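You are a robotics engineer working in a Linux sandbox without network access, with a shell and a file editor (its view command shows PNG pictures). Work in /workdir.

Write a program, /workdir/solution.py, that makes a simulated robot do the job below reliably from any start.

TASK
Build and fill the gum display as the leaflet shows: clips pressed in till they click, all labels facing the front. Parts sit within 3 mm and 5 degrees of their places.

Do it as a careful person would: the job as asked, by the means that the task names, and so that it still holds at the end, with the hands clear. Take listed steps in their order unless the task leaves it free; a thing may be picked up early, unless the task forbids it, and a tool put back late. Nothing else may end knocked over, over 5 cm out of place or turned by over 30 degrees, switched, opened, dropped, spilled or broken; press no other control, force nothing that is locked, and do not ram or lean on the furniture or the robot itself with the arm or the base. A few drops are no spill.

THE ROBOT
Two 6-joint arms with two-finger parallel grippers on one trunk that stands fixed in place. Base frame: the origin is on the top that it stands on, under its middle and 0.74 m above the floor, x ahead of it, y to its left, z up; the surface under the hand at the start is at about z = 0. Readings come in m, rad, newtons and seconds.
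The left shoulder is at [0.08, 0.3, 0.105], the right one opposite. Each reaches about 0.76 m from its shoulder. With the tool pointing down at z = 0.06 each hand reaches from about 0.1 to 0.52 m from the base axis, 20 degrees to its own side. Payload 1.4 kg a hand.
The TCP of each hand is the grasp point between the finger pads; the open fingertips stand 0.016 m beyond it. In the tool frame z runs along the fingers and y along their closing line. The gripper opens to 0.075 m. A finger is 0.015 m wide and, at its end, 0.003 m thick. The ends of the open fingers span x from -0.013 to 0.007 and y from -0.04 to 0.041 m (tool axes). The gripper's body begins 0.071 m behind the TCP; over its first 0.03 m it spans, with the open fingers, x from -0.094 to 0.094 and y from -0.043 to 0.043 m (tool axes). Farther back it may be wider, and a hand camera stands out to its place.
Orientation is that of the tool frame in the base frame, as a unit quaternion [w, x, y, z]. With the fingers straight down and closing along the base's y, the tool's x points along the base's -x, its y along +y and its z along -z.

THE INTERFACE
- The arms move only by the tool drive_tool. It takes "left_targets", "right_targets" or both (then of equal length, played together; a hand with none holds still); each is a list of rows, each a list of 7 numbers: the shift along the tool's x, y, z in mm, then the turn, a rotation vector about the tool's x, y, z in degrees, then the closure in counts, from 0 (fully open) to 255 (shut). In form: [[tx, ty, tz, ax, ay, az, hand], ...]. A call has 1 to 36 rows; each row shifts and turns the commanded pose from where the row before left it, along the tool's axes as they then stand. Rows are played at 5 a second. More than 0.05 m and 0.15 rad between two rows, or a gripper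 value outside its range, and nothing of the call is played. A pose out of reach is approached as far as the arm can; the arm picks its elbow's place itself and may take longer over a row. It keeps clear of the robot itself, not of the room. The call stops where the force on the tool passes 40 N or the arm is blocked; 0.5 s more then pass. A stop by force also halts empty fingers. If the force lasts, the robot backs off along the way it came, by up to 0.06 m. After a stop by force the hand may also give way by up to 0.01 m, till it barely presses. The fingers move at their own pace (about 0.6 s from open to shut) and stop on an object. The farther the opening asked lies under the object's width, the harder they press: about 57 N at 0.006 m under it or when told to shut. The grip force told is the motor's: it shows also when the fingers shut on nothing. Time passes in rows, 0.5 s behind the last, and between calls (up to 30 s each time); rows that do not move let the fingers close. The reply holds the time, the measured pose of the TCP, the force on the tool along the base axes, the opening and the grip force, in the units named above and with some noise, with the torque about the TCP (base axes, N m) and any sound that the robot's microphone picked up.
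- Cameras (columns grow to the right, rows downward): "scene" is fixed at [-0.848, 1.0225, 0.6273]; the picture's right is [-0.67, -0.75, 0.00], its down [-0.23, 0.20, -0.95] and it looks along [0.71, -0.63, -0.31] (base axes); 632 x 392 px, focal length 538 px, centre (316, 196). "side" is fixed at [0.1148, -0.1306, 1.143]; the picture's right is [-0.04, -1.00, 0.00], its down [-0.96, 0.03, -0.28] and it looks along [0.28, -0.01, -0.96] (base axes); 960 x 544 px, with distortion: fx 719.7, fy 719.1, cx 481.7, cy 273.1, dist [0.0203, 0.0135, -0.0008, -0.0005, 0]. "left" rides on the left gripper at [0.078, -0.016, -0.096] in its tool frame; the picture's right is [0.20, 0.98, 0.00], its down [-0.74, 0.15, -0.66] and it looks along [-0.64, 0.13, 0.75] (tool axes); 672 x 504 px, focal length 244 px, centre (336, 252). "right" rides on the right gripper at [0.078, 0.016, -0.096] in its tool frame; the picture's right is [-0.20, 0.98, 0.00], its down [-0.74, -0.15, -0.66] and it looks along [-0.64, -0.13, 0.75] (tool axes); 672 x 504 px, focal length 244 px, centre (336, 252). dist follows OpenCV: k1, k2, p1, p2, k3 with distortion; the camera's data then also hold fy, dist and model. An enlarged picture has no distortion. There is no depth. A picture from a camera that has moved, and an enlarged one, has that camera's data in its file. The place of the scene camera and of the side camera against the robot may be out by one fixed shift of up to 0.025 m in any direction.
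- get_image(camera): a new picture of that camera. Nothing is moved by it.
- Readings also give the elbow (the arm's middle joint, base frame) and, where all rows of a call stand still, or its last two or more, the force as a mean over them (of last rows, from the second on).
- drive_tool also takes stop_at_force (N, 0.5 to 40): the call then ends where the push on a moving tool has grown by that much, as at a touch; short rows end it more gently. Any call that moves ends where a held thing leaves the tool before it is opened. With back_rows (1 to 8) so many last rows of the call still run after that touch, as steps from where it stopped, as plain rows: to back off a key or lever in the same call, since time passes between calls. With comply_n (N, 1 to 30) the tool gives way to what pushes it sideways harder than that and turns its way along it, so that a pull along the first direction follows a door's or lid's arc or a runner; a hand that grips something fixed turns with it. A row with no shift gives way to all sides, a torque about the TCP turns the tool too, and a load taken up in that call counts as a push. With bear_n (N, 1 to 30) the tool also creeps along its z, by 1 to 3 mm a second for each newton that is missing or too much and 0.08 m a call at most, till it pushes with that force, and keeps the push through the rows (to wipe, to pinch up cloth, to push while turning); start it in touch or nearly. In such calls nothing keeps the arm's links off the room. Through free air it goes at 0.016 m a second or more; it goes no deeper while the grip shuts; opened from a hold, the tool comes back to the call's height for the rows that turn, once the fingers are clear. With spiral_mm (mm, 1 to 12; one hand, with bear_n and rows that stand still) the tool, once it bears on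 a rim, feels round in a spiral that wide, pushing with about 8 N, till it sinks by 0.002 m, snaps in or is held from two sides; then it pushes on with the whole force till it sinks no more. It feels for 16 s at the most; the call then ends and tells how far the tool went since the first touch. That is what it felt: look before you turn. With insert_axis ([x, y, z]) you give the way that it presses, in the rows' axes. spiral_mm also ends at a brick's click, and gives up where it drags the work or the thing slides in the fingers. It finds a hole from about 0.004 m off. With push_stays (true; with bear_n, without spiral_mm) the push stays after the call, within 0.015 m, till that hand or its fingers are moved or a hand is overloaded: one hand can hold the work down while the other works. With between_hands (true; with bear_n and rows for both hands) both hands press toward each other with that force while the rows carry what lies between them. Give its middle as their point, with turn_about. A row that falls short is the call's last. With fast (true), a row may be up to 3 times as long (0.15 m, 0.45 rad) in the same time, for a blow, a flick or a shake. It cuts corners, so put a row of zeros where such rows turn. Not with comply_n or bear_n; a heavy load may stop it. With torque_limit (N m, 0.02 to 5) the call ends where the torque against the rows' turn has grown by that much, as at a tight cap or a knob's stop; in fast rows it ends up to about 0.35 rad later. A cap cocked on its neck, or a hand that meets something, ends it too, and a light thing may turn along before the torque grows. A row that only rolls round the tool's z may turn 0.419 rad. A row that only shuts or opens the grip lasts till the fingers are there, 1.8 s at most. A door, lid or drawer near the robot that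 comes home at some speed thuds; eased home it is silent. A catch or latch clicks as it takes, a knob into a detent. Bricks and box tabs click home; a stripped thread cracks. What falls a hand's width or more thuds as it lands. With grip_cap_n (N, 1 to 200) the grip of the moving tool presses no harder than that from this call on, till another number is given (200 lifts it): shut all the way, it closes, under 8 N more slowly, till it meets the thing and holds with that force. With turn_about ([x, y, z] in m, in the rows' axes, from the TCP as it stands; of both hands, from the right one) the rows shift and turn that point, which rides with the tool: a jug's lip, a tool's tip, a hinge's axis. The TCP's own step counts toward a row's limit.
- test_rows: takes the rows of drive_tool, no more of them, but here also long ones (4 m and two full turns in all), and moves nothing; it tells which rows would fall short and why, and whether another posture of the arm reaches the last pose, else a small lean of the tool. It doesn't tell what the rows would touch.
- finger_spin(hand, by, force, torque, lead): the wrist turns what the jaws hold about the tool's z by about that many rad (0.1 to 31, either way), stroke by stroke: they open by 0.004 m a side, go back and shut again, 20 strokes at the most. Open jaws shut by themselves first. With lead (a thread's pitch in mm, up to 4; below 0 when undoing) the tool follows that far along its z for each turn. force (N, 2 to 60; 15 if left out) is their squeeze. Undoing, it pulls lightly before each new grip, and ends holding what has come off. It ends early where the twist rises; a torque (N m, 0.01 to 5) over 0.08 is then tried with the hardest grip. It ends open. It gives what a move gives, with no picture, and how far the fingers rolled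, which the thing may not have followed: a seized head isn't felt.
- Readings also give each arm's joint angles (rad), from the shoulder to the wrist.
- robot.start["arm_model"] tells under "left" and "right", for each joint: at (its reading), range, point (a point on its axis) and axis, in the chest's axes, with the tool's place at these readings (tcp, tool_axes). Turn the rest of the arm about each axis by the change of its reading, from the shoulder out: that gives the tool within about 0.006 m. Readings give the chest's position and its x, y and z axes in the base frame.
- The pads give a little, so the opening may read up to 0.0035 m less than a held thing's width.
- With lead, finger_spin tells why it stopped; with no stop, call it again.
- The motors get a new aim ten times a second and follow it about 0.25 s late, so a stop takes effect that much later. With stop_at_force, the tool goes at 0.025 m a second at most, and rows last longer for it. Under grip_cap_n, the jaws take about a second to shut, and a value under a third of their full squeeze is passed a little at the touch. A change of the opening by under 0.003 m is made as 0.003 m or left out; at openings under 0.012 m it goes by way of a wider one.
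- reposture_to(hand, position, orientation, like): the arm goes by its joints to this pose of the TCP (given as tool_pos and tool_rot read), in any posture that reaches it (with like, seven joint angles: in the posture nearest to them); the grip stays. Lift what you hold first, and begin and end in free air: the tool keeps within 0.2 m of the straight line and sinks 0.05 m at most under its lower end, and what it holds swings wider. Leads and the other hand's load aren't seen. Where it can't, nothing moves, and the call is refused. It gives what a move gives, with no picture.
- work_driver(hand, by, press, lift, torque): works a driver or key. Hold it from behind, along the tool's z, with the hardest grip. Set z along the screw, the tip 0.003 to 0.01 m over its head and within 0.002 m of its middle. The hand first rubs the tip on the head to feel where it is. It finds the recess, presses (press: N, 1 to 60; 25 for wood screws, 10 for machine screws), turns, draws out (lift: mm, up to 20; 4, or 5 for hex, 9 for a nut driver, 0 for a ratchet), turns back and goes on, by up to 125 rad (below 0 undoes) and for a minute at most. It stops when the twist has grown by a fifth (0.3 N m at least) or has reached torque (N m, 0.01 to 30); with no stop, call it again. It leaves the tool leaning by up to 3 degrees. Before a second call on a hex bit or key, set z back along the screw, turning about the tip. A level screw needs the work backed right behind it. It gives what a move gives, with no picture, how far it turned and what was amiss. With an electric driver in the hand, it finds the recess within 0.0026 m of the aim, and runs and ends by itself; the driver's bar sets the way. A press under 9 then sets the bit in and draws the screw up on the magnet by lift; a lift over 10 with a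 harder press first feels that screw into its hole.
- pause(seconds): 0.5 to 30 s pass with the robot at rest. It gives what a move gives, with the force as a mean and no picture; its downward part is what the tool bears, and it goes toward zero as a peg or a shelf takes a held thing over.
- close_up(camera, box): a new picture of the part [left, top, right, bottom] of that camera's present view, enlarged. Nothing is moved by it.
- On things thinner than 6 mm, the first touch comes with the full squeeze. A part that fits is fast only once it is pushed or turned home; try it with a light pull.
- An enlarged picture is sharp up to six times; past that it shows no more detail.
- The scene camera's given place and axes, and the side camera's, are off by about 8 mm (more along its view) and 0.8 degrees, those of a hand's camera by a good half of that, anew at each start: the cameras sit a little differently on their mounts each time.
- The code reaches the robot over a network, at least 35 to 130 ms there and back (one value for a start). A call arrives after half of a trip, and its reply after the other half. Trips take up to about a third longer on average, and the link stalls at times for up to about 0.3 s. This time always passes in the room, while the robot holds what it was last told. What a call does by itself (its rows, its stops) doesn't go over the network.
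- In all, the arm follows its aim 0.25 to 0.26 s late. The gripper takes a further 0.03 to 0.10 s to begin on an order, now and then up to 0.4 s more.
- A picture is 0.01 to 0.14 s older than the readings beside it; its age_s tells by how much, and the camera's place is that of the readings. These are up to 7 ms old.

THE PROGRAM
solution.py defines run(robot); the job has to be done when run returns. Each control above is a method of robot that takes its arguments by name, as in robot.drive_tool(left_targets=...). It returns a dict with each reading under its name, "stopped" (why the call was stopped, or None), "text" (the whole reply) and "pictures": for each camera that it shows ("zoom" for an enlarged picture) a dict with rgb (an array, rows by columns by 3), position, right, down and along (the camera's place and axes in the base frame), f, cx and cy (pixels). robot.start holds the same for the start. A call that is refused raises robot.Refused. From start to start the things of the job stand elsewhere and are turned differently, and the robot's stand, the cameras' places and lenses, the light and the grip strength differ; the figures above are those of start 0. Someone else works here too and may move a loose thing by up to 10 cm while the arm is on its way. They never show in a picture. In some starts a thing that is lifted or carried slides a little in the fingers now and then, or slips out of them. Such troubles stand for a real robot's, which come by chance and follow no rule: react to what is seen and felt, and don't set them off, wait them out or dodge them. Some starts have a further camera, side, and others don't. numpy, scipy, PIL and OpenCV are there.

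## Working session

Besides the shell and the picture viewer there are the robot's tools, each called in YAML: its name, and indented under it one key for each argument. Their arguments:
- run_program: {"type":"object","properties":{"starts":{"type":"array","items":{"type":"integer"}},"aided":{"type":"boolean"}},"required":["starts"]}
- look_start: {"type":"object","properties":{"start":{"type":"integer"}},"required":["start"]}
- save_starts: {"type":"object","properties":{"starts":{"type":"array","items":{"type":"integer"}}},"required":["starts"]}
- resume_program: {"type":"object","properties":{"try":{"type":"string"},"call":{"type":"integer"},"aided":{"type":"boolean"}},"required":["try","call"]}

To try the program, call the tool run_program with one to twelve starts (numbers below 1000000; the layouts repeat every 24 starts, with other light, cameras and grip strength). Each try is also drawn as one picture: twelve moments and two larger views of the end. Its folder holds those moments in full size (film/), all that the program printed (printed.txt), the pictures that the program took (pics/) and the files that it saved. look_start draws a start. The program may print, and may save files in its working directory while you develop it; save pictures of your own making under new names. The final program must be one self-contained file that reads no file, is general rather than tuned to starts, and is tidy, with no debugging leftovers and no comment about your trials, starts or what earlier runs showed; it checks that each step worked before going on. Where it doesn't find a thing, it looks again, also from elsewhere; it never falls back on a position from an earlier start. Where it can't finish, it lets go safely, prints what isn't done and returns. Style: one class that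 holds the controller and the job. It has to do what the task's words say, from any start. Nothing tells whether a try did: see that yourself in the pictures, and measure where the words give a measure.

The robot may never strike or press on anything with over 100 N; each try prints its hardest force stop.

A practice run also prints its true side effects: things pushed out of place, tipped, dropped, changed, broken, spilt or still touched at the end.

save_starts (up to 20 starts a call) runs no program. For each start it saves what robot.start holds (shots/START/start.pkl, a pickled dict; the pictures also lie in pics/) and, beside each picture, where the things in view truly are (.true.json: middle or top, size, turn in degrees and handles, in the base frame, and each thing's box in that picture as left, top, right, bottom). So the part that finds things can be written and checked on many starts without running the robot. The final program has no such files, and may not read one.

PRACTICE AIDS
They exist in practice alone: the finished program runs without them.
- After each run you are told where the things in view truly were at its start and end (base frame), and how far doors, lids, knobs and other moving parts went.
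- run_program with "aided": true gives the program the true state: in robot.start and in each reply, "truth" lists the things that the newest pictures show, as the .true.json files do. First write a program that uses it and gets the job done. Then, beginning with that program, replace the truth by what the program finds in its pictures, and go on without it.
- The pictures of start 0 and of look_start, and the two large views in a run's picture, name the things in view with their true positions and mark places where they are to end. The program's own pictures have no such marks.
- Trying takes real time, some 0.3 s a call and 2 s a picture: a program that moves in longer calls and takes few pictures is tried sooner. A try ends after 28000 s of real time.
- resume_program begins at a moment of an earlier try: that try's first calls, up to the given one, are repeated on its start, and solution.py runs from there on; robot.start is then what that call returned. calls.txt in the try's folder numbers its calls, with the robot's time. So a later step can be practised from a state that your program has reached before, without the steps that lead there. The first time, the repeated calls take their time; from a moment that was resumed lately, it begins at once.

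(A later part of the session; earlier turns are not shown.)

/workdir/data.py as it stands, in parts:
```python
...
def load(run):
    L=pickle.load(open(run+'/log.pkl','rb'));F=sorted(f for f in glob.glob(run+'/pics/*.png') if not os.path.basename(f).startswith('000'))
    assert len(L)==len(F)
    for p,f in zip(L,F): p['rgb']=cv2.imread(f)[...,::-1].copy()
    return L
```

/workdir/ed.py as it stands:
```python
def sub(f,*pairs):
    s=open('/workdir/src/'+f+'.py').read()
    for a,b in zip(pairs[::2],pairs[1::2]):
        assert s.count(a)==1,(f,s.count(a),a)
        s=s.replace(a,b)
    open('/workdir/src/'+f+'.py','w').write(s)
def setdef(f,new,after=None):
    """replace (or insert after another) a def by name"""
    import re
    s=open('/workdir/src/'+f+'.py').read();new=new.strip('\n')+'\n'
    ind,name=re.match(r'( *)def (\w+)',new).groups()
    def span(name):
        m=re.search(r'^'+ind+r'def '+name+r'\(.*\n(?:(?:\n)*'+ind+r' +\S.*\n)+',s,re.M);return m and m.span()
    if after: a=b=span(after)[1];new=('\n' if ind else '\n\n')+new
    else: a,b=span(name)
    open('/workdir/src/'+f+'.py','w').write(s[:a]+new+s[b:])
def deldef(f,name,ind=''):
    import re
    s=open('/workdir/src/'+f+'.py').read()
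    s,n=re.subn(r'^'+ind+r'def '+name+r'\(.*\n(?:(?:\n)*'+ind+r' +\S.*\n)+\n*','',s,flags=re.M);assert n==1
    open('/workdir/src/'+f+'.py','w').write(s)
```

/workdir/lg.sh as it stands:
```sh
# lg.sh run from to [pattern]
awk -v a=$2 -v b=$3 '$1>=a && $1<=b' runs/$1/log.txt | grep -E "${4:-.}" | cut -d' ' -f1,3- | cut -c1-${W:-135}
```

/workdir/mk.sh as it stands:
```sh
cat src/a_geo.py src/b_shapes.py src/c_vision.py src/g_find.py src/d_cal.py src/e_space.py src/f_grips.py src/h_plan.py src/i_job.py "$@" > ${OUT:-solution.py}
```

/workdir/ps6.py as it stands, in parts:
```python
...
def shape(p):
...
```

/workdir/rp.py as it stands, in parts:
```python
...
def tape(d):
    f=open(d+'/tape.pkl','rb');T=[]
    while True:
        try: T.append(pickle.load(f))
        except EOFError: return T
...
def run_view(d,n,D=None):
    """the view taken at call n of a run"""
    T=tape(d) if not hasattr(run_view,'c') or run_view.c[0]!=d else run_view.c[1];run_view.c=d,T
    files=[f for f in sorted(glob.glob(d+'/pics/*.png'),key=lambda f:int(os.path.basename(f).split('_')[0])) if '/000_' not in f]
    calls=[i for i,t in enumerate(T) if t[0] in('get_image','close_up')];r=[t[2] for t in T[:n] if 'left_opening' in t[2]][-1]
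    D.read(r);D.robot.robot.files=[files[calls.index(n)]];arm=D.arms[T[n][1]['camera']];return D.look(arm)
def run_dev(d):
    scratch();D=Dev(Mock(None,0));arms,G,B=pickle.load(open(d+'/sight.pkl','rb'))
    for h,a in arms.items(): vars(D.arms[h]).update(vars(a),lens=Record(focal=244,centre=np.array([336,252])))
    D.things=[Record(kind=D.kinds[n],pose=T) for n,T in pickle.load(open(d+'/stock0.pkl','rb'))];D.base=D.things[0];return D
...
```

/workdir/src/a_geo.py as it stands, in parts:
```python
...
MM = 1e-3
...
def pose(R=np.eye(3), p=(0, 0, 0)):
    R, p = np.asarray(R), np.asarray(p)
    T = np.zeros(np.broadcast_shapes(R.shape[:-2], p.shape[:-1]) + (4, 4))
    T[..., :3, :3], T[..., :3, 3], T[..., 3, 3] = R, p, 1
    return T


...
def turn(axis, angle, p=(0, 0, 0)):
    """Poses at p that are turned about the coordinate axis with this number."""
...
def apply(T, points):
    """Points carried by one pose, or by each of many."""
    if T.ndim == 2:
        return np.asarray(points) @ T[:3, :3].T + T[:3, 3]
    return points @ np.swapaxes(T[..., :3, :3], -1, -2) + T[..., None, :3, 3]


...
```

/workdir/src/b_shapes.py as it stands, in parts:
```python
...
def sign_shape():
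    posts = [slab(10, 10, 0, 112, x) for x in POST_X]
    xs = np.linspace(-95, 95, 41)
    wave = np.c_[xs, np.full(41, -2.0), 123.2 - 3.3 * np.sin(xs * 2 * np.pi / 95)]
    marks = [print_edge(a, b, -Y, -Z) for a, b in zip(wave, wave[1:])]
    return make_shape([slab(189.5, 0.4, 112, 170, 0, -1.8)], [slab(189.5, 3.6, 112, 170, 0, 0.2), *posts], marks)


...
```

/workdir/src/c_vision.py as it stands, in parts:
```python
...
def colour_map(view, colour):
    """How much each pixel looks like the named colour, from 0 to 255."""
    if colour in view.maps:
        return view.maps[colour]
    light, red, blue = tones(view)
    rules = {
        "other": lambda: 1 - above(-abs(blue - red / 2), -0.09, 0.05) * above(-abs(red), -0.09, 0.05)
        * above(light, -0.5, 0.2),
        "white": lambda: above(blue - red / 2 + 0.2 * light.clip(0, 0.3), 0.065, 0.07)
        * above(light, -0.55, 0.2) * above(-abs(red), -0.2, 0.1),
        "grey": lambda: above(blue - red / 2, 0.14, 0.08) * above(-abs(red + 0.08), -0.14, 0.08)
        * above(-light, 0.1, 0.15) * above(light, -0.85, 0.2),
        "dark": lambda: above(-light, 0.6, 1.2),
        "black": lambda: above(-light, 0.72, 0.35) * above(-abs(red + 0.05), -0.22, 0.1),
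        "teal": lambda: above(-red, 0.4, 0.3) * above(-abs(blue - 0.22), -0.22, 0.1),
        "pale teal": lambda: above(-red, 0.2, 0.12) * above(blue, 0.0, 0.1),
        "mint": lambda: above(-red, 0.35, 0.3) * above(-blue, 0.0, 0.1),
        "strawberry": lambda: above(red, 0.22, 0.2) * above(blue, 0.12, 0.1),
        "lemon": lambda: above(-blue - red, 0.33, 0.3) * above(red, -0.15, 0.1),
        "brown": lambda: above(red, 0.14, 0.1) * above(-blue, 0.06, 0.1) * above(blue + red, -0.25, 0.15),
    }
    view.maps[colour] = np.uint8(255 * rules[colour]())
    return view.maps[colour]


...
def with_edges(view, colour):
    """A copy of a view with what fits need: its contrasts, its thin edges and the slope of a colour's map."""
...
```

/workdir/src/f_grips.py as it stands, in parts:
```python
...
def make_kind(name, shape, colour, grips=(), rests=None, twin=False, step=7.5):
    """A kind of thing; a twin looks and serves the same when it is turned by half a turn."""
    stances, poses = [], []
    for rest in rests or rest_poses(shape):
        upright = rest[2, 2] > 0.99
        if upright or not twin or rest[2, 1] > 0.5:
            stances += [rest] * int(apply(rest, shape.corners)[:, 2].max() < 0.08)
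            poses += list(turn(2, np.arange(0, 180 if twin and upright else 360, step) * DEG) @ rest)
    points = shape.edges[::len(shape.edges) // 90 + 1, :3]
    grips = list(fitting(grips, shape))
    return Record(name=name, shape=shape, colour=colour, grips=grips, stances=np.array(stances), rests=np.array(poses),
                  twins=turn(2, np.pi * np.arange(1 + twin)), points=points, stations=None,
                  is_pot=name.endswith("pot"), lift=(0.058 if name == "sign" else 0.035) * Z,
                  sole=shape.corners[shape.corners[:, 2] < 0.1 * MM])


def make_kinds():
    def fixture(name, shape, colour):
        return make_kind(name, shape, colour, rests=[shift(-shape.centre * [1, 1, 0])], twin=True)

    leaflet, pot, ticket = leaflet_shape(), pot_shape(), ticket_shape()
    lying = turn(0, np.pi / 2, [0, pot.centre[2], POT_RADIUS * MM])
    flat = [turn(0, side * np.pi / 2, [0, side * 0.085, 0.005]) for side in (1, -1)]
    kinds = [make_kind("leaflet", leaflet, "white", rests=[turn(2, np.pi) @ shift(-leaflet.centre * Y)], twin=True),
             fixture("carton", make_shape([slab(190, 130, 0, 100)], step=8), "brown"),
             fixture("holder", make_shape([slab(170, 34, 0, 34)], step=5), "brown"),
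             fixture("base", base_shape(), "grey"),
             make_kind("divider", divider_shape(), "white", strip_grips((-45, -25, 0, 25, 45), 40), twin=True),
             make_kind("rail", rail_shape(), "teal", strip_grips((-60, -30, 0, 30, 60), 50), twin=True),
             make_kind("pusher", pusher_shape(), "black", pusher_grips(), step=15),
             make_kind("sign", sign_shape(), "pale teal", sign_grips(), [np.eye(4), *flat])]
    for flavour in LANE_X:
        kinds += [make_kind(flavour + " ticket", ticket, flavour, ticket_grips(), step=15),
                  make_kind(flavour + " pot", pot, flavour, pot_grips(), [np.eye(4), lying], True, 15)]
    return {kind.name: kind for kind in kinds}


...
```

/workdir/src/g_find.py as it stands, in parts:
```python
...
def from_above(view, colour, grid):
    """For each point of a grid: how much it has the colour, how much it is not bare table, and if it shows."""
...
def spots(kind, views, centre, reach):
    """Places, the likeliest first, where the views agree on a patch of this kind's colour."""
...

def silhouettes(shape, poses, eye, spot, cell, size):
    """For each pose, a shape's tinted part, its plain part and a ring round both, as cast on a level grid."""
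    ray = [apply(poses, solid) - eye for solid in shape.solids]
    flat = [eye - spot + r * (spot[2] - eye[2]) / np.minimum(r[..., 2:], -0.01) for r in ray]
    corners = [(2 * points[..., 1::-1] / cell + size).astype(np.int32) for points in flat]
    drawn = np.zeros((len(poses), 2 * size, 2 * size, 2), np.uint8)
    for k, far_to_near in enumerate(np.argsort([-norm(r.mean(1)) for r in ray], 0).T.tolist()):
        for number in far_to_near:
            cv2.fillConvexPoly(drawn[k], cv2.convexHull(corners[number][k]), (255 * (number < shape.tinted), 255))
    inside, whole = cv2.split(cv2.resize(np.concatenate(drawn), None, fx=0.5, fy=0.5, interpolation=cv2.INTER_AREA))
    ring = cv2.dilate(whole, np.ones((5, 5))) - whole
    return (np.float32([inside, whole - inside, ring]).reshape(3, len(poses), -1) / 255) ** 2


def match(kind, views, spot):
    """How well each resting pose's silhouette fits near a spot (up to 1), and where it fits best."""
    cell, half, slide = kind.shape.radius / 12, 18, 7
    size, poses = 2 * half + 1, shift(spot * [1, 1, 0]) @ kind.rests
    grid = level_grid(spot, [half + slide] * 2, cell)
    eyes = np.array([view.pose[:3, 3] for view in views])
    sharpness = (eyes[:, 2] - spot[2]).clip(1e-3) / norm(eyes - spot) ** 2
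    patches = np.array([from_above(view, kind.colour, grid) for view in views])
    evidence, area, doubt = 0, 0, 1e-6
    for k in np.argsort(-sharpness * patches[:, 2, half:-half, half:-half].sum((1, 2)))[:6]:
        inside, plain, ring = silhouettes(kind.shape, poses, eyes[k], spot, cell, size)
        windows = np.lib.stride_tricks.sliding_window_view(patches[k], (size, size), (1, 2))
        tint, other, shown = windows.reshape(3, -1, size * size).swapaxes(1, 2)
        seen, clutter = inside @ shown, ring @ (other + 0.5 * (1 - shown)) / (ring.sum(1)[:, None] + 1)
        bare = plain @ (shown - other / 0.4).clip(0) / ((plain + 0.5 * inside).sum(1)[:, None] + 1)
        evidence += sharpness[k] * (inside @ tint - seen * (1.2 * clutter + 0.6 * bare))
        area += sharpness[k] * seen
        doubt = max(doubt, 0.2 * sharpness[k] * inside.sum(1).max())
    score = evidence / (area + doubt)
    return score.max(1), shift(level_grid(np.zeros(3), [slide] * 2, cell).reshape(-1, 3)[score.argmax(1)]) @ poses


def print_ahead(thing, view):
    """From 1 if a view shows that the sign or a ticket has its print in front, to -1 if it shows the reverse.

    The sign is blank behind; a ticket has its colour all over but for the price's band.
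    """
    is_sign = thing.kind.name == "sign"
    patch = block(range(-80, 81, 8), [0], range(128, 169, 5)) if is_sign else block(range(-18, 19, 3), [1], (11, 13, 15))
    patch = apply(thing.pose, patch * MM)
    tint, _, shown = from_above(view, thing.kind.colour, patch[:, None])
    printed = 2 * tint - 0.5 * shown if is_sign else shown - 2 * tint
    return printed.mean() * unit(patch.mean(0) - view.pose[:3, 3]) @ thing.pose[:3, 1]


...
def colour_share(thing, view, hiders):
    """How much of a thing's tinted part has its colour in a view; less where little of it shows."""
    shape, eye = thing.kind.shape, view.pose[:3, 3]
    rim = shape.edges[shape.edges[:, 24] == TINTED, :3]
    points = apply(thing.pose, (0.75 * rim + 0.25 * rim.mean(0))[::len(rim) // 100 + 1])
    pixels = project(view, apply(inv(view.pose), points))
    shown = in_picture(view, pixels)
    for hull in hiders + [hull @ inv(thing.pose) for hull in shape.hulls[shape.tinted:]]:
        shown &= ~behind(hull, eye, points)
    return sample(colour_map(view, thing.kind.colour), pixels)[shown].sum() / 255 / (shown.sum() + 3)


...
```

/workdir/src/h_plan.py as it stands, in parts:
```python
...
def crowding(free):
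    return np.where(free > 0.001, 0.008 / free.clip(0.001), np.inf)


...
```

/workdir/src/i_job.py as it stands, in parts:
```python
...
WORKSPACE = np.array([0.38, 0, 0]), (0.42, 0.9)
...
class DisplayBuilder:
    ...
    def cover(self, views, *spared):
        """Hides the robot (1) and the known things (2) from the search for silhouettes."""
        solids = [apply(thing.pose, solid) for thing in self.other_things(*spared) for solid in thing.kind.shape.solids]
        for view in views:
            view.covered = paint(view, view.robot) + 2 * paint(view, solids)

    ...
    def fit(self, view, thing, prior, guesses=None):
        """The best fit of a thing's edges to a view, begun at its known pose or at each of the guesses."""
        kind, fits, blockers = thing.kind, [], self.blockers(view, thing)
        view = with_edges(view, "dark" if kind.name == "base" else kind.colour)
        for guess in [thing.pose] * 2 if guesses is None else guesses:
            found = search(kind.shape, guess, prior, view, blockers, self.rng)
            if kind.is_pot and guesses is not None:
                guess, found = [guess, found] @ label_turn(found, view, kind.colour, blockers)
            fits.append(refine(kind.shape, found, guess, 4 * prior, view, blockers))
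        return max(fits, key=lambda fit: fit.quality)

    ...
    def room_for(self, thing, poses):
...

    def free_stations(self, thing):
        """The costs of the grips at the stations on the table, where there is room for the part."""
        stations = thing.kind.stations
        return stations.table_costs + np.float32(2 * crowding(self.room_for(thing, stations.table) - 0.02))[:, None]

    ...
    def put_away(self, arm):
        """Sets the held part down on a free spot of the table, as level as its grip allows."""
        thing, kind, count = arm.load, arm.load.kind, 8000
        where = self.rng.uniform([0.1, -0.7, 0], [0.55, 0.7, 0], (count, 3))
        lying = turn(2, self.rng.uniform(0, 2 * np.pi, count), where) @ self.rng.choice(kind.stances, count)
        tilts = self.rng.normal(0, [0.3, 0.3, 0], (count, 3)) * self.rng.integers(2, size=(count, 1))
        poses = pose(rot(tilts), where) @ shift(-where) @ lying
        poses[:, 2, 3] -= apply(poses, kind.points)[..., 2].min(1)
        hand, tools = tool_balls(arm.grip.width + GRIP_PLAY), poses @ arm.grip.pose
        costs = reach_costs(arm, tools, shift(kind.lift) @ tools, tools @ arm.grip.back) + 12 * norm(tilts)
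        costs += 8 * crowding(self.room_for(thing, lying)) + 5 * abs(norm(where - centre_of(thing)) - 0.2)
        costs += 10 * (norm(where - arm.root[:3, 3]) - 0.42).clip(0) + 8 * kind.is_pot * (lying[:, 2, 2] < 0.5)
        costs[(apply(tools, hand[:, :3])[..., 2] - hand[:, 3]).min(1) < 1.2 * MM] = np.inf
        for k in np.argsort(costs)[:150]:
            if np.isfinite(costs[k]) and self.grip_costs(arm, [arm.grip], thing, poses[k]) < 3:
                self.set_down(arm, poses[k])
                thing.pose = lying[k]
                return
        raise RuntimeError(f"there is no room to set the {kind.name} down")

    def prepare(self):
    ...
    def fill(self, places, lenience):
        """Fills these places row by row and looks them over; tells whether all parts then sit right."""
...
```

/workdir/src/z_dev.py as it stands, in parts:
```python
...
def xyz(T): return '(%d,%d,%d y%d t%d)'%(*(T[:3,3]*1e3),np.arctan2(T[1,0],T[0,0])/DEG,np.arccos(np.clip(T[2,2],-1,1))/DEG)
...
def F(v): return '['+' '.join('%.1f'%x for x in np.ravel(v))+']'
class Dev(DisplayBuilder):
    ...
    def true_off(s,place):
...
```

View /workdir/v/a.jpg

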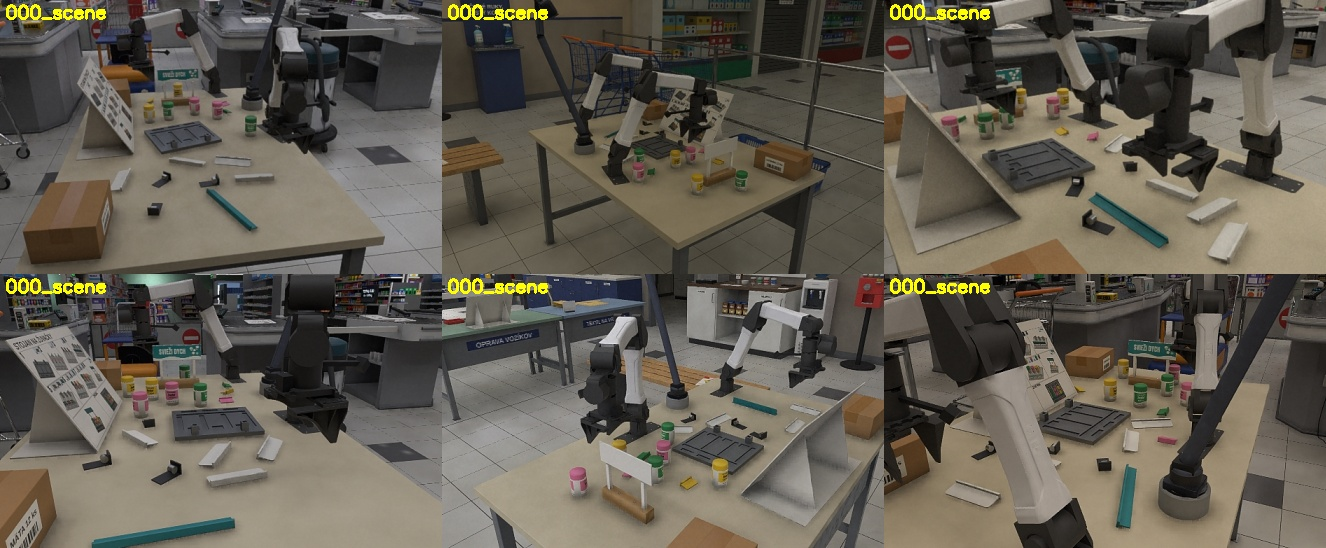

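```bash
cd /workdir && python - <<'E'
from ed import *
sub('i_job','''    def free_stations(self, thing):
''','''    def table_room(self, thing, poses):
        """The room round a part that is set down at these poses, also to the table's ends."""
        return np.minimum(self.room_for(thing, poses), 0.5 - abs(poses[:, 1, 3] - self.base.pose[1, 3]))

    def free_stations(self, thing):
''',
'crowding(self.room_for(thing, stations.table) - 0.02)','crowding(self.table_room(thing, stations.table) - 0.02)',
'8 * crowding(self.room_for(thing, lying))','8 * crowding(self.table_room(thing, lying))',
'''with_edges(view, "dark" if kind.name == "base" else kind.colour)''','''with_edges(view, kind.face)''')
sub('c_vision','''        "mint": lambda''','''        "pale": lambda: np.maximum(rules["white"](), rules["pale teal"]()),
        "mint": lambda''')
sub('f_grips','''sign_shape(), "pale teal"''','''sign_shape(), "pale"''',
'''                  sole=shape.corners[shape.corners[:, 2] < 0.1 * MM])''',
'''                  sole=shape.corners[shape.corners[:, 2] < 0.1 * MM],
                  face={"base": "dark", "sign": "pale teal"}.get(name, colour),
                  coloured=len(shape.solids) if name == "sign" else shape.tinted)''',
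'''    """A kind of thing; a twin looks and serves the same when it is turned by half a turn."""''',
'''    """A kind of thing; a twin looks and serves the same when it is turned by half a turn.

    Its silhouette is known by its colour, which its first solids have, and its edges by the colour of its face.
    """''')
sub('g_find','''def silhouettes(shape, poses, eye, spot, cell, size):
    """For each pose, a shape's tinted part, its plain part and a ring round both, as cast on a level grid."""
    ray = [apply(poses, solid) - eye for solid in shape.solids]''','''def silhouettes(kind, poses, eye, spot, cell, size):
    """For each pose, a thing's coloured part, its plain part and a ring round both, as cast on a level grid."""
    ray = [apply(poses, solid) - eye for solid in kind.shape.solids]''',
'(number < shape.tinted)','(number < kind.coloured)','silhouettes(kind.shape, poses','silhouettes(kind, poses',
'from_above(view, thing.kind.colour, patch[:, None])','from_above(view, thing.kind.face, patch[:, None])',
'shape.hulls[shape.tinted:]]','shape.hulls[thing.kind.coloured:]]')
E
cat > t13.py <<'E'
from rp import *
ims=[]
for s,n0,p in ((46,1491,(.517,-.409,.01)),(28,1634,(.404,.073,.01)),(37,1370,(.218,.004,.01))):
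    d='/workdir/runs/029_start%d'%s;D=run_dev(d);T=tape(d)
    D.things=[Record(kind=D.kinds[n],pose=P) for n,P in pickle.load(open(d+'/stock17.pkl','rb')) if n!='sign'];D.base=D.things[0]
    ns=[i for i,t in enumerate(T) if t[0]=='get_image' and i>n0+5][:16]
    V=[run_view(d,n,D) for n in ns]
    k=D.kinds['sign'];D.cover(V)
    print(s,p)
    for sp in spots(k,V,*WORKSPACE)[:8]:
        sc,P=match(k,V,sp);print(F(sp*1e3),'%.2f'%sc.max(),F(apply(P[sc.argmax()],k.shape.centre)*1e3),xyz(P[sc.argmax()]))
E
python t13.py
```

```text
46 (0.517, -0.409, 0.01)
[816.5 200.1 0.0] 0.23 [752.8 168.2 5.0] (668,157,5 y97 t90)
[580.1 -454.7 0.0] 0.56 [516.4 -412.2 5.0] (432,-423,5 y-82 t90)
[416.4 -909.3 0.0] 0.23 [458.8 -835.1 5.0] (458,-750,5 y180 t90)
[525.5 -909.3 0.0] 0.23 [525.5 -835.1 5.0] (503,-752,5 y-165 t90)
[-56.5 -200.1 0.0] 0.32 [17.8 -147.0 85.0] (17,-147,0 y97 t0)
[-56.5 -491.0 0.0] 0.32 [17.8 -469.8 5.0] (102,-469,5 y90 t90)
[-56.5 -345.5 0.0] 0.25 [17.8 -419.8 5.0] (102,-408,5 y-82 t90)
[-38.3 -709.3 0.0] 0.29 [36.0 -635.0 85.0] (35,-635,0 y-52 t0)
28 (0.404, 0.073, 0.01)
[816.5 -145.5 0.0] 0.28 [742.2 -134.9 5.0] (657,-134,5 y90 t90)
[489.1 909.3 0.0] 0.28 [489.1 835.1 5.0] (489,750,5 y180 t90)
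[470.9 54.6 0.0] 0.59 [407.3 75.8 5.0] (328,43,5 y-67 t90)
[-56.5 436.5 0.0] 0.29 [17.8 510.7 85.0] (17,510,0 y105 t0)
[-56.5 291.0 0.0] 0.24 [-3.4 344.0 5.0] (80,332,5 y-97 t90)
[-56.5 672.9 0.0] 0.24 [17.8 609.2 85.0] (17,609,0 y37 t0)
[416.4 181.9 163.7] 0.55 [405.8 107.6 5.0] (323,85,5 y105 t90)
[-56.5 -90.9 163.7] 0.28 [-67.1 -112.1 5.0] (17,-101,5 y-82 t90)
37 (0.218, 0.004, 0.01)
[179.9 54.6 0.0] 0.57 [222.4 1.5 5.0] (304,-20,5 y-105 t90)
[161.8 -18.2 0.0] 0.58 [225.4 13.6 5.0] (309,2,5 y-97 t90)
[816.5 72.7 0.0] 0.26 [763.4 136.4 5.0] (679,147,5 y82 t90)
[-56.5 491.0 0.0] 0.34 [-98.9 512.3 5.0] (-183,523,5 y-97 t90)
[434.6 636.5 0.0] 0.26 [370.9 583.5 5.0] (359,499,5 y172 t90)
[-56.5 90.9 163.7] 0.29 [-56.5 112.1 5.0] (27,101,5 y-97 t90)
[-56.5 -363.7 0.0] 0.04 [-130.7 -289.5 5.0] (-48,-311,5 y-105 t90)
[725.5 -454.7 0.0] 0.30 [651.3 -401.6 85.0] (651,-401,0 y90 t0)
```

```bash
cd /workdir && cat > src/r_sign2.py <<'E'
Dev.DROPS={'sign':(1,1)}
class SignTest(Dev):
    def missing(s): return [n for n in super().missing()]
    def build(s):
        s.prepare();ok=s.fill(s.places[-1:],0.4);s.p('FINAL',ok,s.true_off(s.places[-1]))
def run(robot):
    s=SignTest(robot);s.build();s.p('END')
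E
(python sim.py 9 & python sim.py 2; wait) 2>&1 | tail -4 | cut -c1-600; sh mk.sh src/z_dev.py src/r_sign2.py
```

```text
9 895s cpu 40 OK .  di:LR di:LR di:LR di:LR pu:LR pu:RL_ pu:R pu:R_ pu:LR ra:LR.hh ti:RL_ ti:R ti:R_ ti:LR ti:RL_ ti:R po:R po:R po:R po:R_ po:R po:R po:R_ po:R si:RL.hh
2 910s cpu 44 OK .  di:LRL di:LR_ di:L di:LRL di:FLRL pu:LR_ pu:L pu:LR_ pu:L pu:FL_ pu:RL ra:LRL.hh ti:RL ti:RL ti:RL po:L po:L po:L po:L po:L po:R_ po:L si:RL.hh
```

run_program:
  starts: [46,28,37,33,26,24,35,39]
  aided: true

```text
start 46: the simulator could not run this start; take another

start 28: the simulator could not run this start; take another

start 37: the simulator could not run this start; take another

start 33: the program ran to its end; ended at 528 s after 264 calls; force stops 0; side effects: none; picture: runs/030_start33/film.png
truly, at the start (base frame, m): display base middle [0.271, -0.227, 0.019], turned -9.0 degrees; mint gum pot middle [0.217, -0.714, 0.038], turned -25.0 degrees; mint gum pot middle [0.134, -0.404, 0.038], turned -118.0 degrees; strawberry gum pot middle [0.26, -0.417, 0.038], turned -2.0 degrees; strawberry gum pot middle [0.362, -0.448, 0.038], turned 99.0 degrees; lemon gum pot middle [0.321, -0.725, 0.038], turned 163.0 degrees; lemon gum pot middle [0.04, -0.511, 0.038], turned 63.0 degrees; header sign middle [0.293, -0.627, 0.089], turned 178.0 degrees; lane divider middle [0.449, -0.209, 0.005], turned 176.0 degrees; lane divider middle [0.384, -0.001, 0.005], turned -113.0 degrees; lane divider middle [0.185, 0.04, 0.005], turned 65.0 degrees; lane divider middle [0.39, 0.301, 0.005], turned 119.0 degrees; front rail middle [0.275, 0.153, 0.005], turned 171.0 degrees; pusher middle [0.076, -0.137, 0.012],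 turned 20.0 degrees; mint price ticket middle [0.443, -0.363, 0.004], turned 54.0 degrees; pusher middle [0.454, -0.084, 0.012], turned -69.0 degrees
truly, at the end (base frame, m): display base middle [0.271, -0.227, 0.019], turned -9.0 degrees; mint gum pot middle [0.217, -0.714, 0.038], turned -25.0 degrees; mint gum pot middle [0.134, -0.404, 0.038], turned -118.0 degrees; strawberry gum pot middle [0.26, -0.417, 0.038], turned -2.0 degrees; strawberry gum pot middle [0.362, -0.448, 0.038], turned 99.0 degrees; lemon gum pot middle [0.321, -0.725, 0.038], turned 163.0 degrees; lemon gum pot middle [0.04, -0.511, 0.038], turned 63.0 degrees; header sign middle [0.286, -0.136, 0.101], turned -10.0 degrees; lane divider middle [0.449, -0.209, 0.005], turned 176.0 degrees; lane divider middle [0.384, -0.001, 0.005], turned -113.0 degrees; lane divider middle [0.185, 0.04, 0.005], turned 65.0 degrees; lane divider middle [0.39, 0.301, 0.005], turned 119.0 degrees; front rail middle [0.275, 0.153, 0.005], turned 171.0 degrees; pusher middle [0.076, -0.137, 0.012], turned 20.0 degrees; mint price ticket middle [0.439, -0.362, 0.004], turned 56.0 degrees; pusher middle [0.454, -0.084, 0.012], turned -69.0 degrees

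start 26: the program ran to its end; ended at 320 s after 183 calls; force stops 0; side effects: none; picture: runs/030_start26/film.png
truly, at the start (base frame, m): display base middle [0.415, 0.197, 0.019], turned 2.0 degrees; mint gum pot middle [0.401, -0.014, 0.038], turned -54.0 degrees; mint gum pot middle [0.163, 0.283, 0.038], turned 153.0 degrees; strawberry gum pot middle [0.207, 0.062, 0.038], turned 5.0 degrees; strawberry gum pot middle [0.277, -0.027, 0.038], turned -127.0 degrees; lemon gum pot middle [0.484, -0.019, 0.038], turned -96.0 degrees; lemon gum pot middle [0.269, -0.278, 0.038], turned -33.0 degrees; header sign middle [0.296, -0.181, 0.089], turned 165.0 degrees; lane divider middle [0.465, 0.397, 0.005], turned -133.0 degrees; lane divider middle [0.33, 0.464, 0.005], turned 55.0 degrees; lane divider middle [0.694, 0.428, 0.005], turned -25.0 degrees; lane divider middle [0.314, 0.582, 0.005], turned -109.0 degrees; front rail middle [0.455, 0.702, 0.005], turned -82.0 degrees; pusher middle [0.638, 0.62, 0.012], turned -26.0 degrees; mint price ticket middle [0.136, 0.003, 0.004], turned -80.0 degrees; pusher middle [0.455, 0.557, 0.012], turned 80.0 degrees
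truly, at the end (base frame, m): display base middle [0.415, 0.197, 0.019], turned 2.0 degrees; mint gum pot middle [0.401, -0.014, 0.038], turned -54.0 degrees; mint gum pot middle [0.163, 0.283, 0.038], turned 153.0 degrees; strawberry gum pot middle [0.207, 0.062, 0.038], turned 5.0 degrees; strawberry gum pot middle [0.277, -0.027, 0.038], turned -127.0 degrees; lemon gum pot middle [0.484, -0.019, 0.038], turned -96.0 degrees; lemon gum pot middle [0.269, -0.278, 0.038], turned -33.0 degrees; header sign middle [0.411, 0.289, 0.101], turned 2.0 degrees; lane divider middle [0.465, 0.397, 0.005], turned -133.0 degrees; lane divider middle [0.33, 0.464, 0.005], turned 55.0 degrees; lane divider middle [0.694, 0.428, 0.005], turned -25.0 degrees; lane divider middle [0.314, 0.582, 0.005], turned -109.0 degrees; front rail middle [0.455, 0.702, 0.005], turned -82.0 degrees; pusher middle [0.638, 0.62, 0.012], turned -26.0 degrees; mint price ticket middle [0.135, 0.003, 0.004], turned -80.0 degrees; pusher middle [0.455, 0.557, 0.012], turned 80.0 degrees

start 24: the program ran to its end; ended at 470 s after 235 calls; force stops 0; side effects: none; picture: runs/030_start24/film.png
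truly, at the start (base frame, m): display base middle [0.434, -0.169, 0.019], turned -76.0 degrees; mint gum pot middle [0.428, -0.362, 0.038], turned -100.0 degrees; mint gum pot middle [0.33, -0.359, 0.038], turned 28.0 degrees; strawberry gum pot middle [0.18, -0.268, 0.038], turned -176.0 degrees; strawberry gum pot middle [0.64, -0.39, 0.038], turned 76.0 degrees; lemon gum pot middle [0.516, -0.637, 0.038], turned -28.0 degrees; lemon gum pot middle [0.493, -0.428, 0.038], turned -91.0 degrees; header sign middle [0.428, -0.541, 0.089], turned -173.0 degrees; lane divider middle [0.381, -0.003, 0.02], turned -83.0 degrees; lane divider middle [0.293, 0.087, 0.02], turned -83.0 degrees; lane divider middle [0.254, 0.359, 0.005], turned 113.0 degrees; lane divider middle [0.471, 0.106, 0.005], turned -139.0 degrees; front rail middle [0.409, 0.254, 0.013], turned 18.0 degrees; pusher middle [0.153, -0.065, 0.012], turned -103.0 degrees; mint price ticket middle [0.419, -0.467, 0.004], turned -167.0 degrees; pusher middle [0.232, 0.023, 0.012], turned 86.0 degrees
truly, at the end (base frame, m): display base middle [0.434, -0.169, 0.019], turned -76.0 degrees; mint gum pot middle [0.428, -0.362, 0.038], turned -100.0 degrees; mint gum pot middle [0.323, -0.359, 0.038], turned 36.0 degrees; strawberry gum pot middle [0.18, -0.268, 0.038], turned -176.0 degrees; strawberry gum pot middle [0.64, -0.39, 0.038], turned 76.0 degrees; lemon gum pot middle [0.516, -0.637, 0.038], turned -28.0 degrees; lemon gum pot middle [0.493, -0.429, 0.038], turned -91.0 degrees; header sign middle [0.523, -0.146, 0.101], turned -75.0 degrees; lane divider middle [0.381, -0.003, 0.02], turned -83.0 degrees; lane divider middle [0.293, 0.087, 0.02], turned -83.0 degrees; lane divider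 middle [0.254, 0.359, 0.005], turned 113.0 degrees; lane divider middle [0.471, 0.106, 0.005], turned -139.0 degrees; front rail middle [0.409, 0.254, 0.013], turned 18.0 degrees; pusher middle [0.153, -0.065, 0.012], turned -103.0 degrees; mint price ticket middle [0.419, -0.467, 0.004], turned -167.0 degrees; pusher middle [0.232, 0.023, 0.012], turned 86.0 degrees

start 35: the program ran to its end; ended at 336 s after 194 calls; force stops 0; side effects: none; picture: runs/030_start35/film.png
truly, at the start (base frame, m): display base middle [0.38, -0.093, 0.019], turned -76.0 degrees; mint gum pot middle [0.535, -0.576, 0.038], turned -39.0 degrees; mint gum pot middle [0.42, -0.288, 0.038], turned -134.0 degrees; strawberry gum pot middle [0.31, -0.423, 0.038], turned -81.0 degrees; strawberry gum pot middle [0.123, -0.206, 0.038], turned 19.0 degrees; lemon gum pot middle [0.391, -0.43, 0.038], turned -73.0 degrees; lemon gum pot middle [0.3, -0.337, 0.038], turned -44.0 degrees; header sign middle [0.452, -0.508, 0.089], turned -166.0 degrees; lane divider middle [0.12, 0.171, 0.005], turned 135.0 degrees; lane divider middle [0.421, 0.096, 0.005], turned -88.0 degrees; lane divider middle [0.185, -0.043, 0.005], turned -179.0 degrees; lane divider middle [0.332, 0.267, 0.005], turned -82.0 degrees; front rail middle [0.235, 0.365, 0.005], turned -131.0 degrees; pusher middle [0.501, 0.232, 0.012], turned 2.0 degrees; mint price ticket middle [0.53, -0.317, 0.004], turned 18.0 degrees; pusher middle [0.105, 0.053, 0.012], turned 171.0 degrees
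truly, at the end (base frame, m): display base middle [0.38, -0.093, 0.019], turned -76.0 degrees; mint gum pot middle [0.535, -0.576, 0.038], turned -40.0 degrees; mint gum pot middle [0.42, -0.288, 0.038], turned -134.0 degrees; strawberry gum pot middle [0.31, -0.423, 0.038], turned -81.0 degrees; strawberry gum pot middle [0.123, -0.206, 0.038], turned 19.0 degrees; lemon gum pot middle [0.391, -0.427, 0.038], turned -73.0 degrees; lemon gum pot middle [0.3, -0.337, 0.038], turned -44.0 degrees; header sign middle [0.469, -0.071, 0.101], turned -76.0 degrees; lane divider middle [0.12, 0.171, 0.005], turned 135.0 degrees; lane divider middle [0.421, 0.096, 0.005], turned -88.0 degrees; lane divider middle [0.185, -0.043, 0.005], turned -179.0 degrees; lane divider middle [0.332, 0.267, 0.005], turned -82.0 degrees; front rail middle [0.235, 0.365, 0.005], turned -131.0 degrees; pusher middle [0.501, 0.232, 0.012], turned 2.0 degrees; mint price ticket middle [0.53, -0.317, 0.004], turned 18.0 degrees; pusher middle [0.105, 0.053, 0.012], turned 171.0 degrees

start 39: the simulator could not run this start; take another
```

```bash
cd /workdir; ls -d runs/030_*; python sm.py $(ls -dv runs/030_*) | sed 's/{[^}]*}//g' | cut -c1-900; for s in 46 28 37 39; do tail -3 runs/030_start$s/log.txt | cut -c1-200; done; df -h /workdir | tail -1
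```

```text
runs/030_start24
runs/030_start26
runs/030_start28
runs/030_start33
runs/030_start35
runs/030_start37
runs/030_start39
runs/030_start46
24  si:R[81 forced drop@hand_over/travel/drive] si:LOOKFRLRL.hh END
26  si:R[81 forced drop@hand_over/travel/drive] si:LOOKRL END
28  si:R[81 forced drop@hand_over/travel/drive] si:LOOK
33  si:R[81 forced drop@hand_over/travel/drive] si:LOOK[140 sign is not where it was@pick/inspect] si:LOOKFRLhh END
35  si:R[81 forced drop@hand_over/travel/drive] si:LOOKRL.hh END
37  si:R[79 forced drop@hand_over/travel/drive] si:LOOK
39  si:R[79 forced drop@hand_over/travel/drive] si:LOOK
46  si:R[80 forced drop@hand_over/travel/drive] si:[90 left arm was stopped: row 2 (row 2: arm would me@go_and_see/travel/drive]L[92 left arm was stopped: row 2 (row 2: arm would me@grasp/travel/drive] si:L[103 left arm cannot reach@hand_over/grasp/posture]
103 220s    wide 5 None
103 220s  grasp left tip(-60,0,139) dir[1. 0. 0.] w3
103 220s TROUBLE the left arm cannot reach advance hand_over grasp posture
86 175s    fit l base q0.90 [0.2 -0.7 0.4 -0.0 -0.0 -0.2] sd [0.1 0.1 0.2 0.1 0.1 0.0]
86 175s PLACE sign (0,92,14 y0 t0) cpu 124
86 175s LOOKROUND ['sign'] 0
84 182s    fit r base q0.90 [0.2 0.4 -0.4 0.0 0.0 -0.0] sd [0.1 0.1 0.2 0.1 0.1 0.1]
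84 182s PLACE sign (0,92,14 y0 t0) cpu 132
84 182s LOOKROUND ['sign'] 0
84 171s    fit r base q0.89 [0.2 1.1 0.2 0.1 -0.1 0.1] sd [0.1 0.1 0.2 0.1 0.1 0.0]
84 171s PLACE sign (0,92,14 y0 t0) cpu 121
84 171s LOOKROUND ['sign'] 0
/dev/vda        252G   15G   67G  18% /
```

```bash
cd /workdir && dmesg 2>/dev/null | tail -8; free -m; ps aux --sort=-rss | head -5 | cut -c1-200; for s in 46 28 37 39; do ls -la --time-style=full-iso runs/030_start$s | grep -E "log.txt|printed|calls|tape"; done; tail -5 runs/030_start28/printed.txt; ls /tmp | wc -l; df -h /tmp | tail -1
```

```text
               total        used        free      shared  buff/cache   available
Mem:            3984         404        3486          13         358        3580
Swap:              0           0           0
USER       PID %CPU %MEM    VSZ   RSS TTY      STAT START   TIME COMMAND
root         1  0.7  0.3  67500 14796 ?        S<Ll Jan03   3:54 /process_api --firecracker-init --addr 0.0.0.0:2024 --max-ws-buffer-size 32768 --block-local-connections --log-vsock-port 5002 --contro
agent    28704  0.0  0.1   7112  4232 ?        R    05:25   0:00 ps aux --sort=-rss
agent      621  0.0  0.0   6272  3740 ?        Ss   Jan03   0:00 bash /dev/fd/3
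-rw-r--r--   1 agent agent  11239 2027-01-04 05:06:53.431077282 +0000 log.txt
-rw-r--r--   1 agent agent      0 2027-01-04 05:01:07.399386508 +0000 printed.txt
-rw-r--r--   1 agent agent 414007 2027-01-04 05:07:00.211077606 +0000 tape.pkl
-rw-r--r--   1 agent agent   8473 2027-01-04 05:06:10.267075218 +0000 log.txt
-rw-r--r--   1 agent agent      0 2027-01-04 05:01:27.281290124 +0000 printed.txt
-rw-r--r--   1 agent agent 449363 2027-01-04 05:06:58.371077518 +0000 tape.pkl
-rw-r--r--   1 agent agent   9650 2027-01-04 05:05:56.289956328 +0000 log.txt
-rw-r--r--   1 agent agent      0 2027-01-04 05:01:05.778480992 +0000 printed.txt
-rw-r--r--   1 agent agent 467342 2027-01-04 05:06:51.499077189 +0000 tape.pkl
-rw-r--r--   1 agent agent   8103 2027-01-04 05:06:05.561144333 +0000 log.txt
-rw-r--r--   1 agent agent      0 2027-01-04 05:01:27.979061723 +0000 printed.txt
-rw-r--r--   1 agent agent 451446 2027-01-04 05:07:08.391077997 +0000 tape.pkl
179
/dev/vda        252G   15G   67G  18% /
```

```bash
cd /workdir && W=220 sh lg.sh 030_start46 70 110 | cut -c1-200
```

```text
71    fit r sign q0.90 [-2.3 -0.2 1.5 -0.1 0.1 0.1] sd [0.9 0.1 0.4 0.0 0.2 0.0]
76   settle 4 [0.3 -0.8 -2.8 0.2 0.2 -0.1]
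77   shut right 3.2 53.7
78   settle 1 [-0.4 1.3 -2.9 0.4 0.5 0.1]
79    fit r sign q0.88 [-1.4 -0.2 2.6 -0.1 -1.2 0.1] sd [0.6 0.1 0.3 0.0 0.2 0.0]
79  plan sign (430,-626,59 y-173 t1) right tip(63,0,129) dir[-0.7 -0.  -0.7] w3 pass (385,123,129 y-69 t42) cost 13.8 0.1s
80 FORCED DROP sign 0 (460,-597,68 y-168 t2)
80 TROUBLE forced drop advance hand_over travel drive
81   shut right 2.9 53.8
82   settle 1 [-2.3 -0.7 0.2 0.1 0.4 0.0]
83   TRUTH header sign [0.432, -0.615, 0.118] -180.0 9 off 101
83   TRUTH header sign [0.432, -0.607, 0.118] -169.0 4 off 100
83    fit r sign q0.57 [10.2 -1.3 2.7 0.2 -5.1 -0.8] sd [1.1 0.1 0.9 0.1 0.4 0.1]
83    fit r sign q0.68 [17.3 -0.4 30.7 1.5 -38.3 -1.1] sd [1.6 0.3 1.1 0.1 0.3 0.1]
83    wide 21 [17.3 -0.4 30.7 1.5 -38.3 -1.1]
85    fit l base q0.93 [-1.0 -0.9 -0.4 -0.1 0.0 -0.1] sd [0.1 0.1 0.3 0.1 0.1 0.1]
85 PLACE sign (0,92,14 y0 t0) cpu 122
85  plan sign (529,-603,178 y-168 t39) right tip(54,2,145) dir[-0.1 -0.1 -1. ] w3 pass (381,18,87 y-82 t42) cost 13.8 0.1s
88   TRUTH header sign [0.568, -0.565, 0.221] -167.0 30 off 625
88    fit r sign q0.59 [-1.1 -0.4 -0.5 6.8 2.0 6.0] sd [1.0 0.9 1.4 0.3 0.1 0.3]
88    fit r sign q0.66 [21.6 -58.9 -29.0 -41.8 1.2 -30.5] sd [0.5 0.7 0.7 0.2 0.1 0.2]
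88    wide 21 [-0.1 -0.2 -0.6 6.8 2.1 5.4]
89   text left hand out of reach, approached as far as the arm can: row 2 (row 2: the arm would meet the other arm; short by 0.003 m and 0.017 rad)
90 TROUBLE the left arm was stopped: row 2 (row 2: the arm would meet the other arm; short by 0.003 m and 0.017 rad) go_and_see travel drive
90  grasp left tip(-60,0,136) dir[ 1.   0.  -0.3] w3
91   text left hand out of reach, approached as far as the arm can: row 2 (row 2: the arm would meet the other arm; short by 0.017 m and 0.14 rad)
92 TROUBLE the left arm was stopped: row 2 (row 2: the arm would meet the other arm; short by 0.017 m and 0.14 rad) advance hand_over grasp travel drive
95   shut right 2.9 53.9
96   settle 1 [-1.3 -0.9 -2.8 -0.0 0.4 0.2]
97   TRUTH header sign [0.341, -0.079, 0.124] -112.0 55 off 119
97   TRUTH header sign [0.34, -0.078, 0.124] -112.0 55 off 118
97    fit r sign q0.59 [1.9 -0.2 1.0 -0.1 0.5 0.9] sd [1.5 1.3 2.0 0.3 0.1 0.3]
97    fit r sign q0.68 [-24.2 23.9 30.8 21.5 1.7 19.0] sd [1.5 1.8 2.0 0.4 0.2 0.4]
97    wide 21 [0.6 -0.5 1.0 -0.5 0.4 1.5]
99    fit l base q0.88 [1.2 0.3 -1.1 -0.1 0.3 0.1] sd [0.1 0.1 0.2 0.1 0.1 0.0]
99 PLACE sign (0,92,14 y0 t0) cpu 129
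99  plan sign (370,29,138 y-77 t40) right tip(44,2,153) dir[ 0.  -0.1 -1. ] w3 pass (442,176,161 y-50 t68) cost 14.1 0.1s
101    fit r sign q0.56 [2.1 -0.4 -2.5 1.6 2.0 7.0] sd [1.4 2.2 1.1 0.2 0.2 0.3]
101    fit r sign q0.69 [26.5 -24.0 -3.5 -10.6 2.1 -20.4] sd [0.7 1.2 0.4 0.2 0.1 0.2]
101    wide 21 [26.5 -24.0 -3.5 -10.6 2.1 -20.4]
103    fit l sign q0.34 [-7.5 -11.2 -4.6 -1.8 7.5 1.8] sd [1.0 0.3 1.1 0.1 0.1 0.1]
103    fit l sign q0.53 [25.7 10.7 -76.3 -6.0 17.5 0.3] sd [1.3 0.3 1.6 0.2 0.1 0.1]
103    wide 5 None
103  grasp left tip(-60,0,139) dir[1. 0. 0.] w3
103 TROUBLE the left arm cannot reach advance hand_over grasp posture
```

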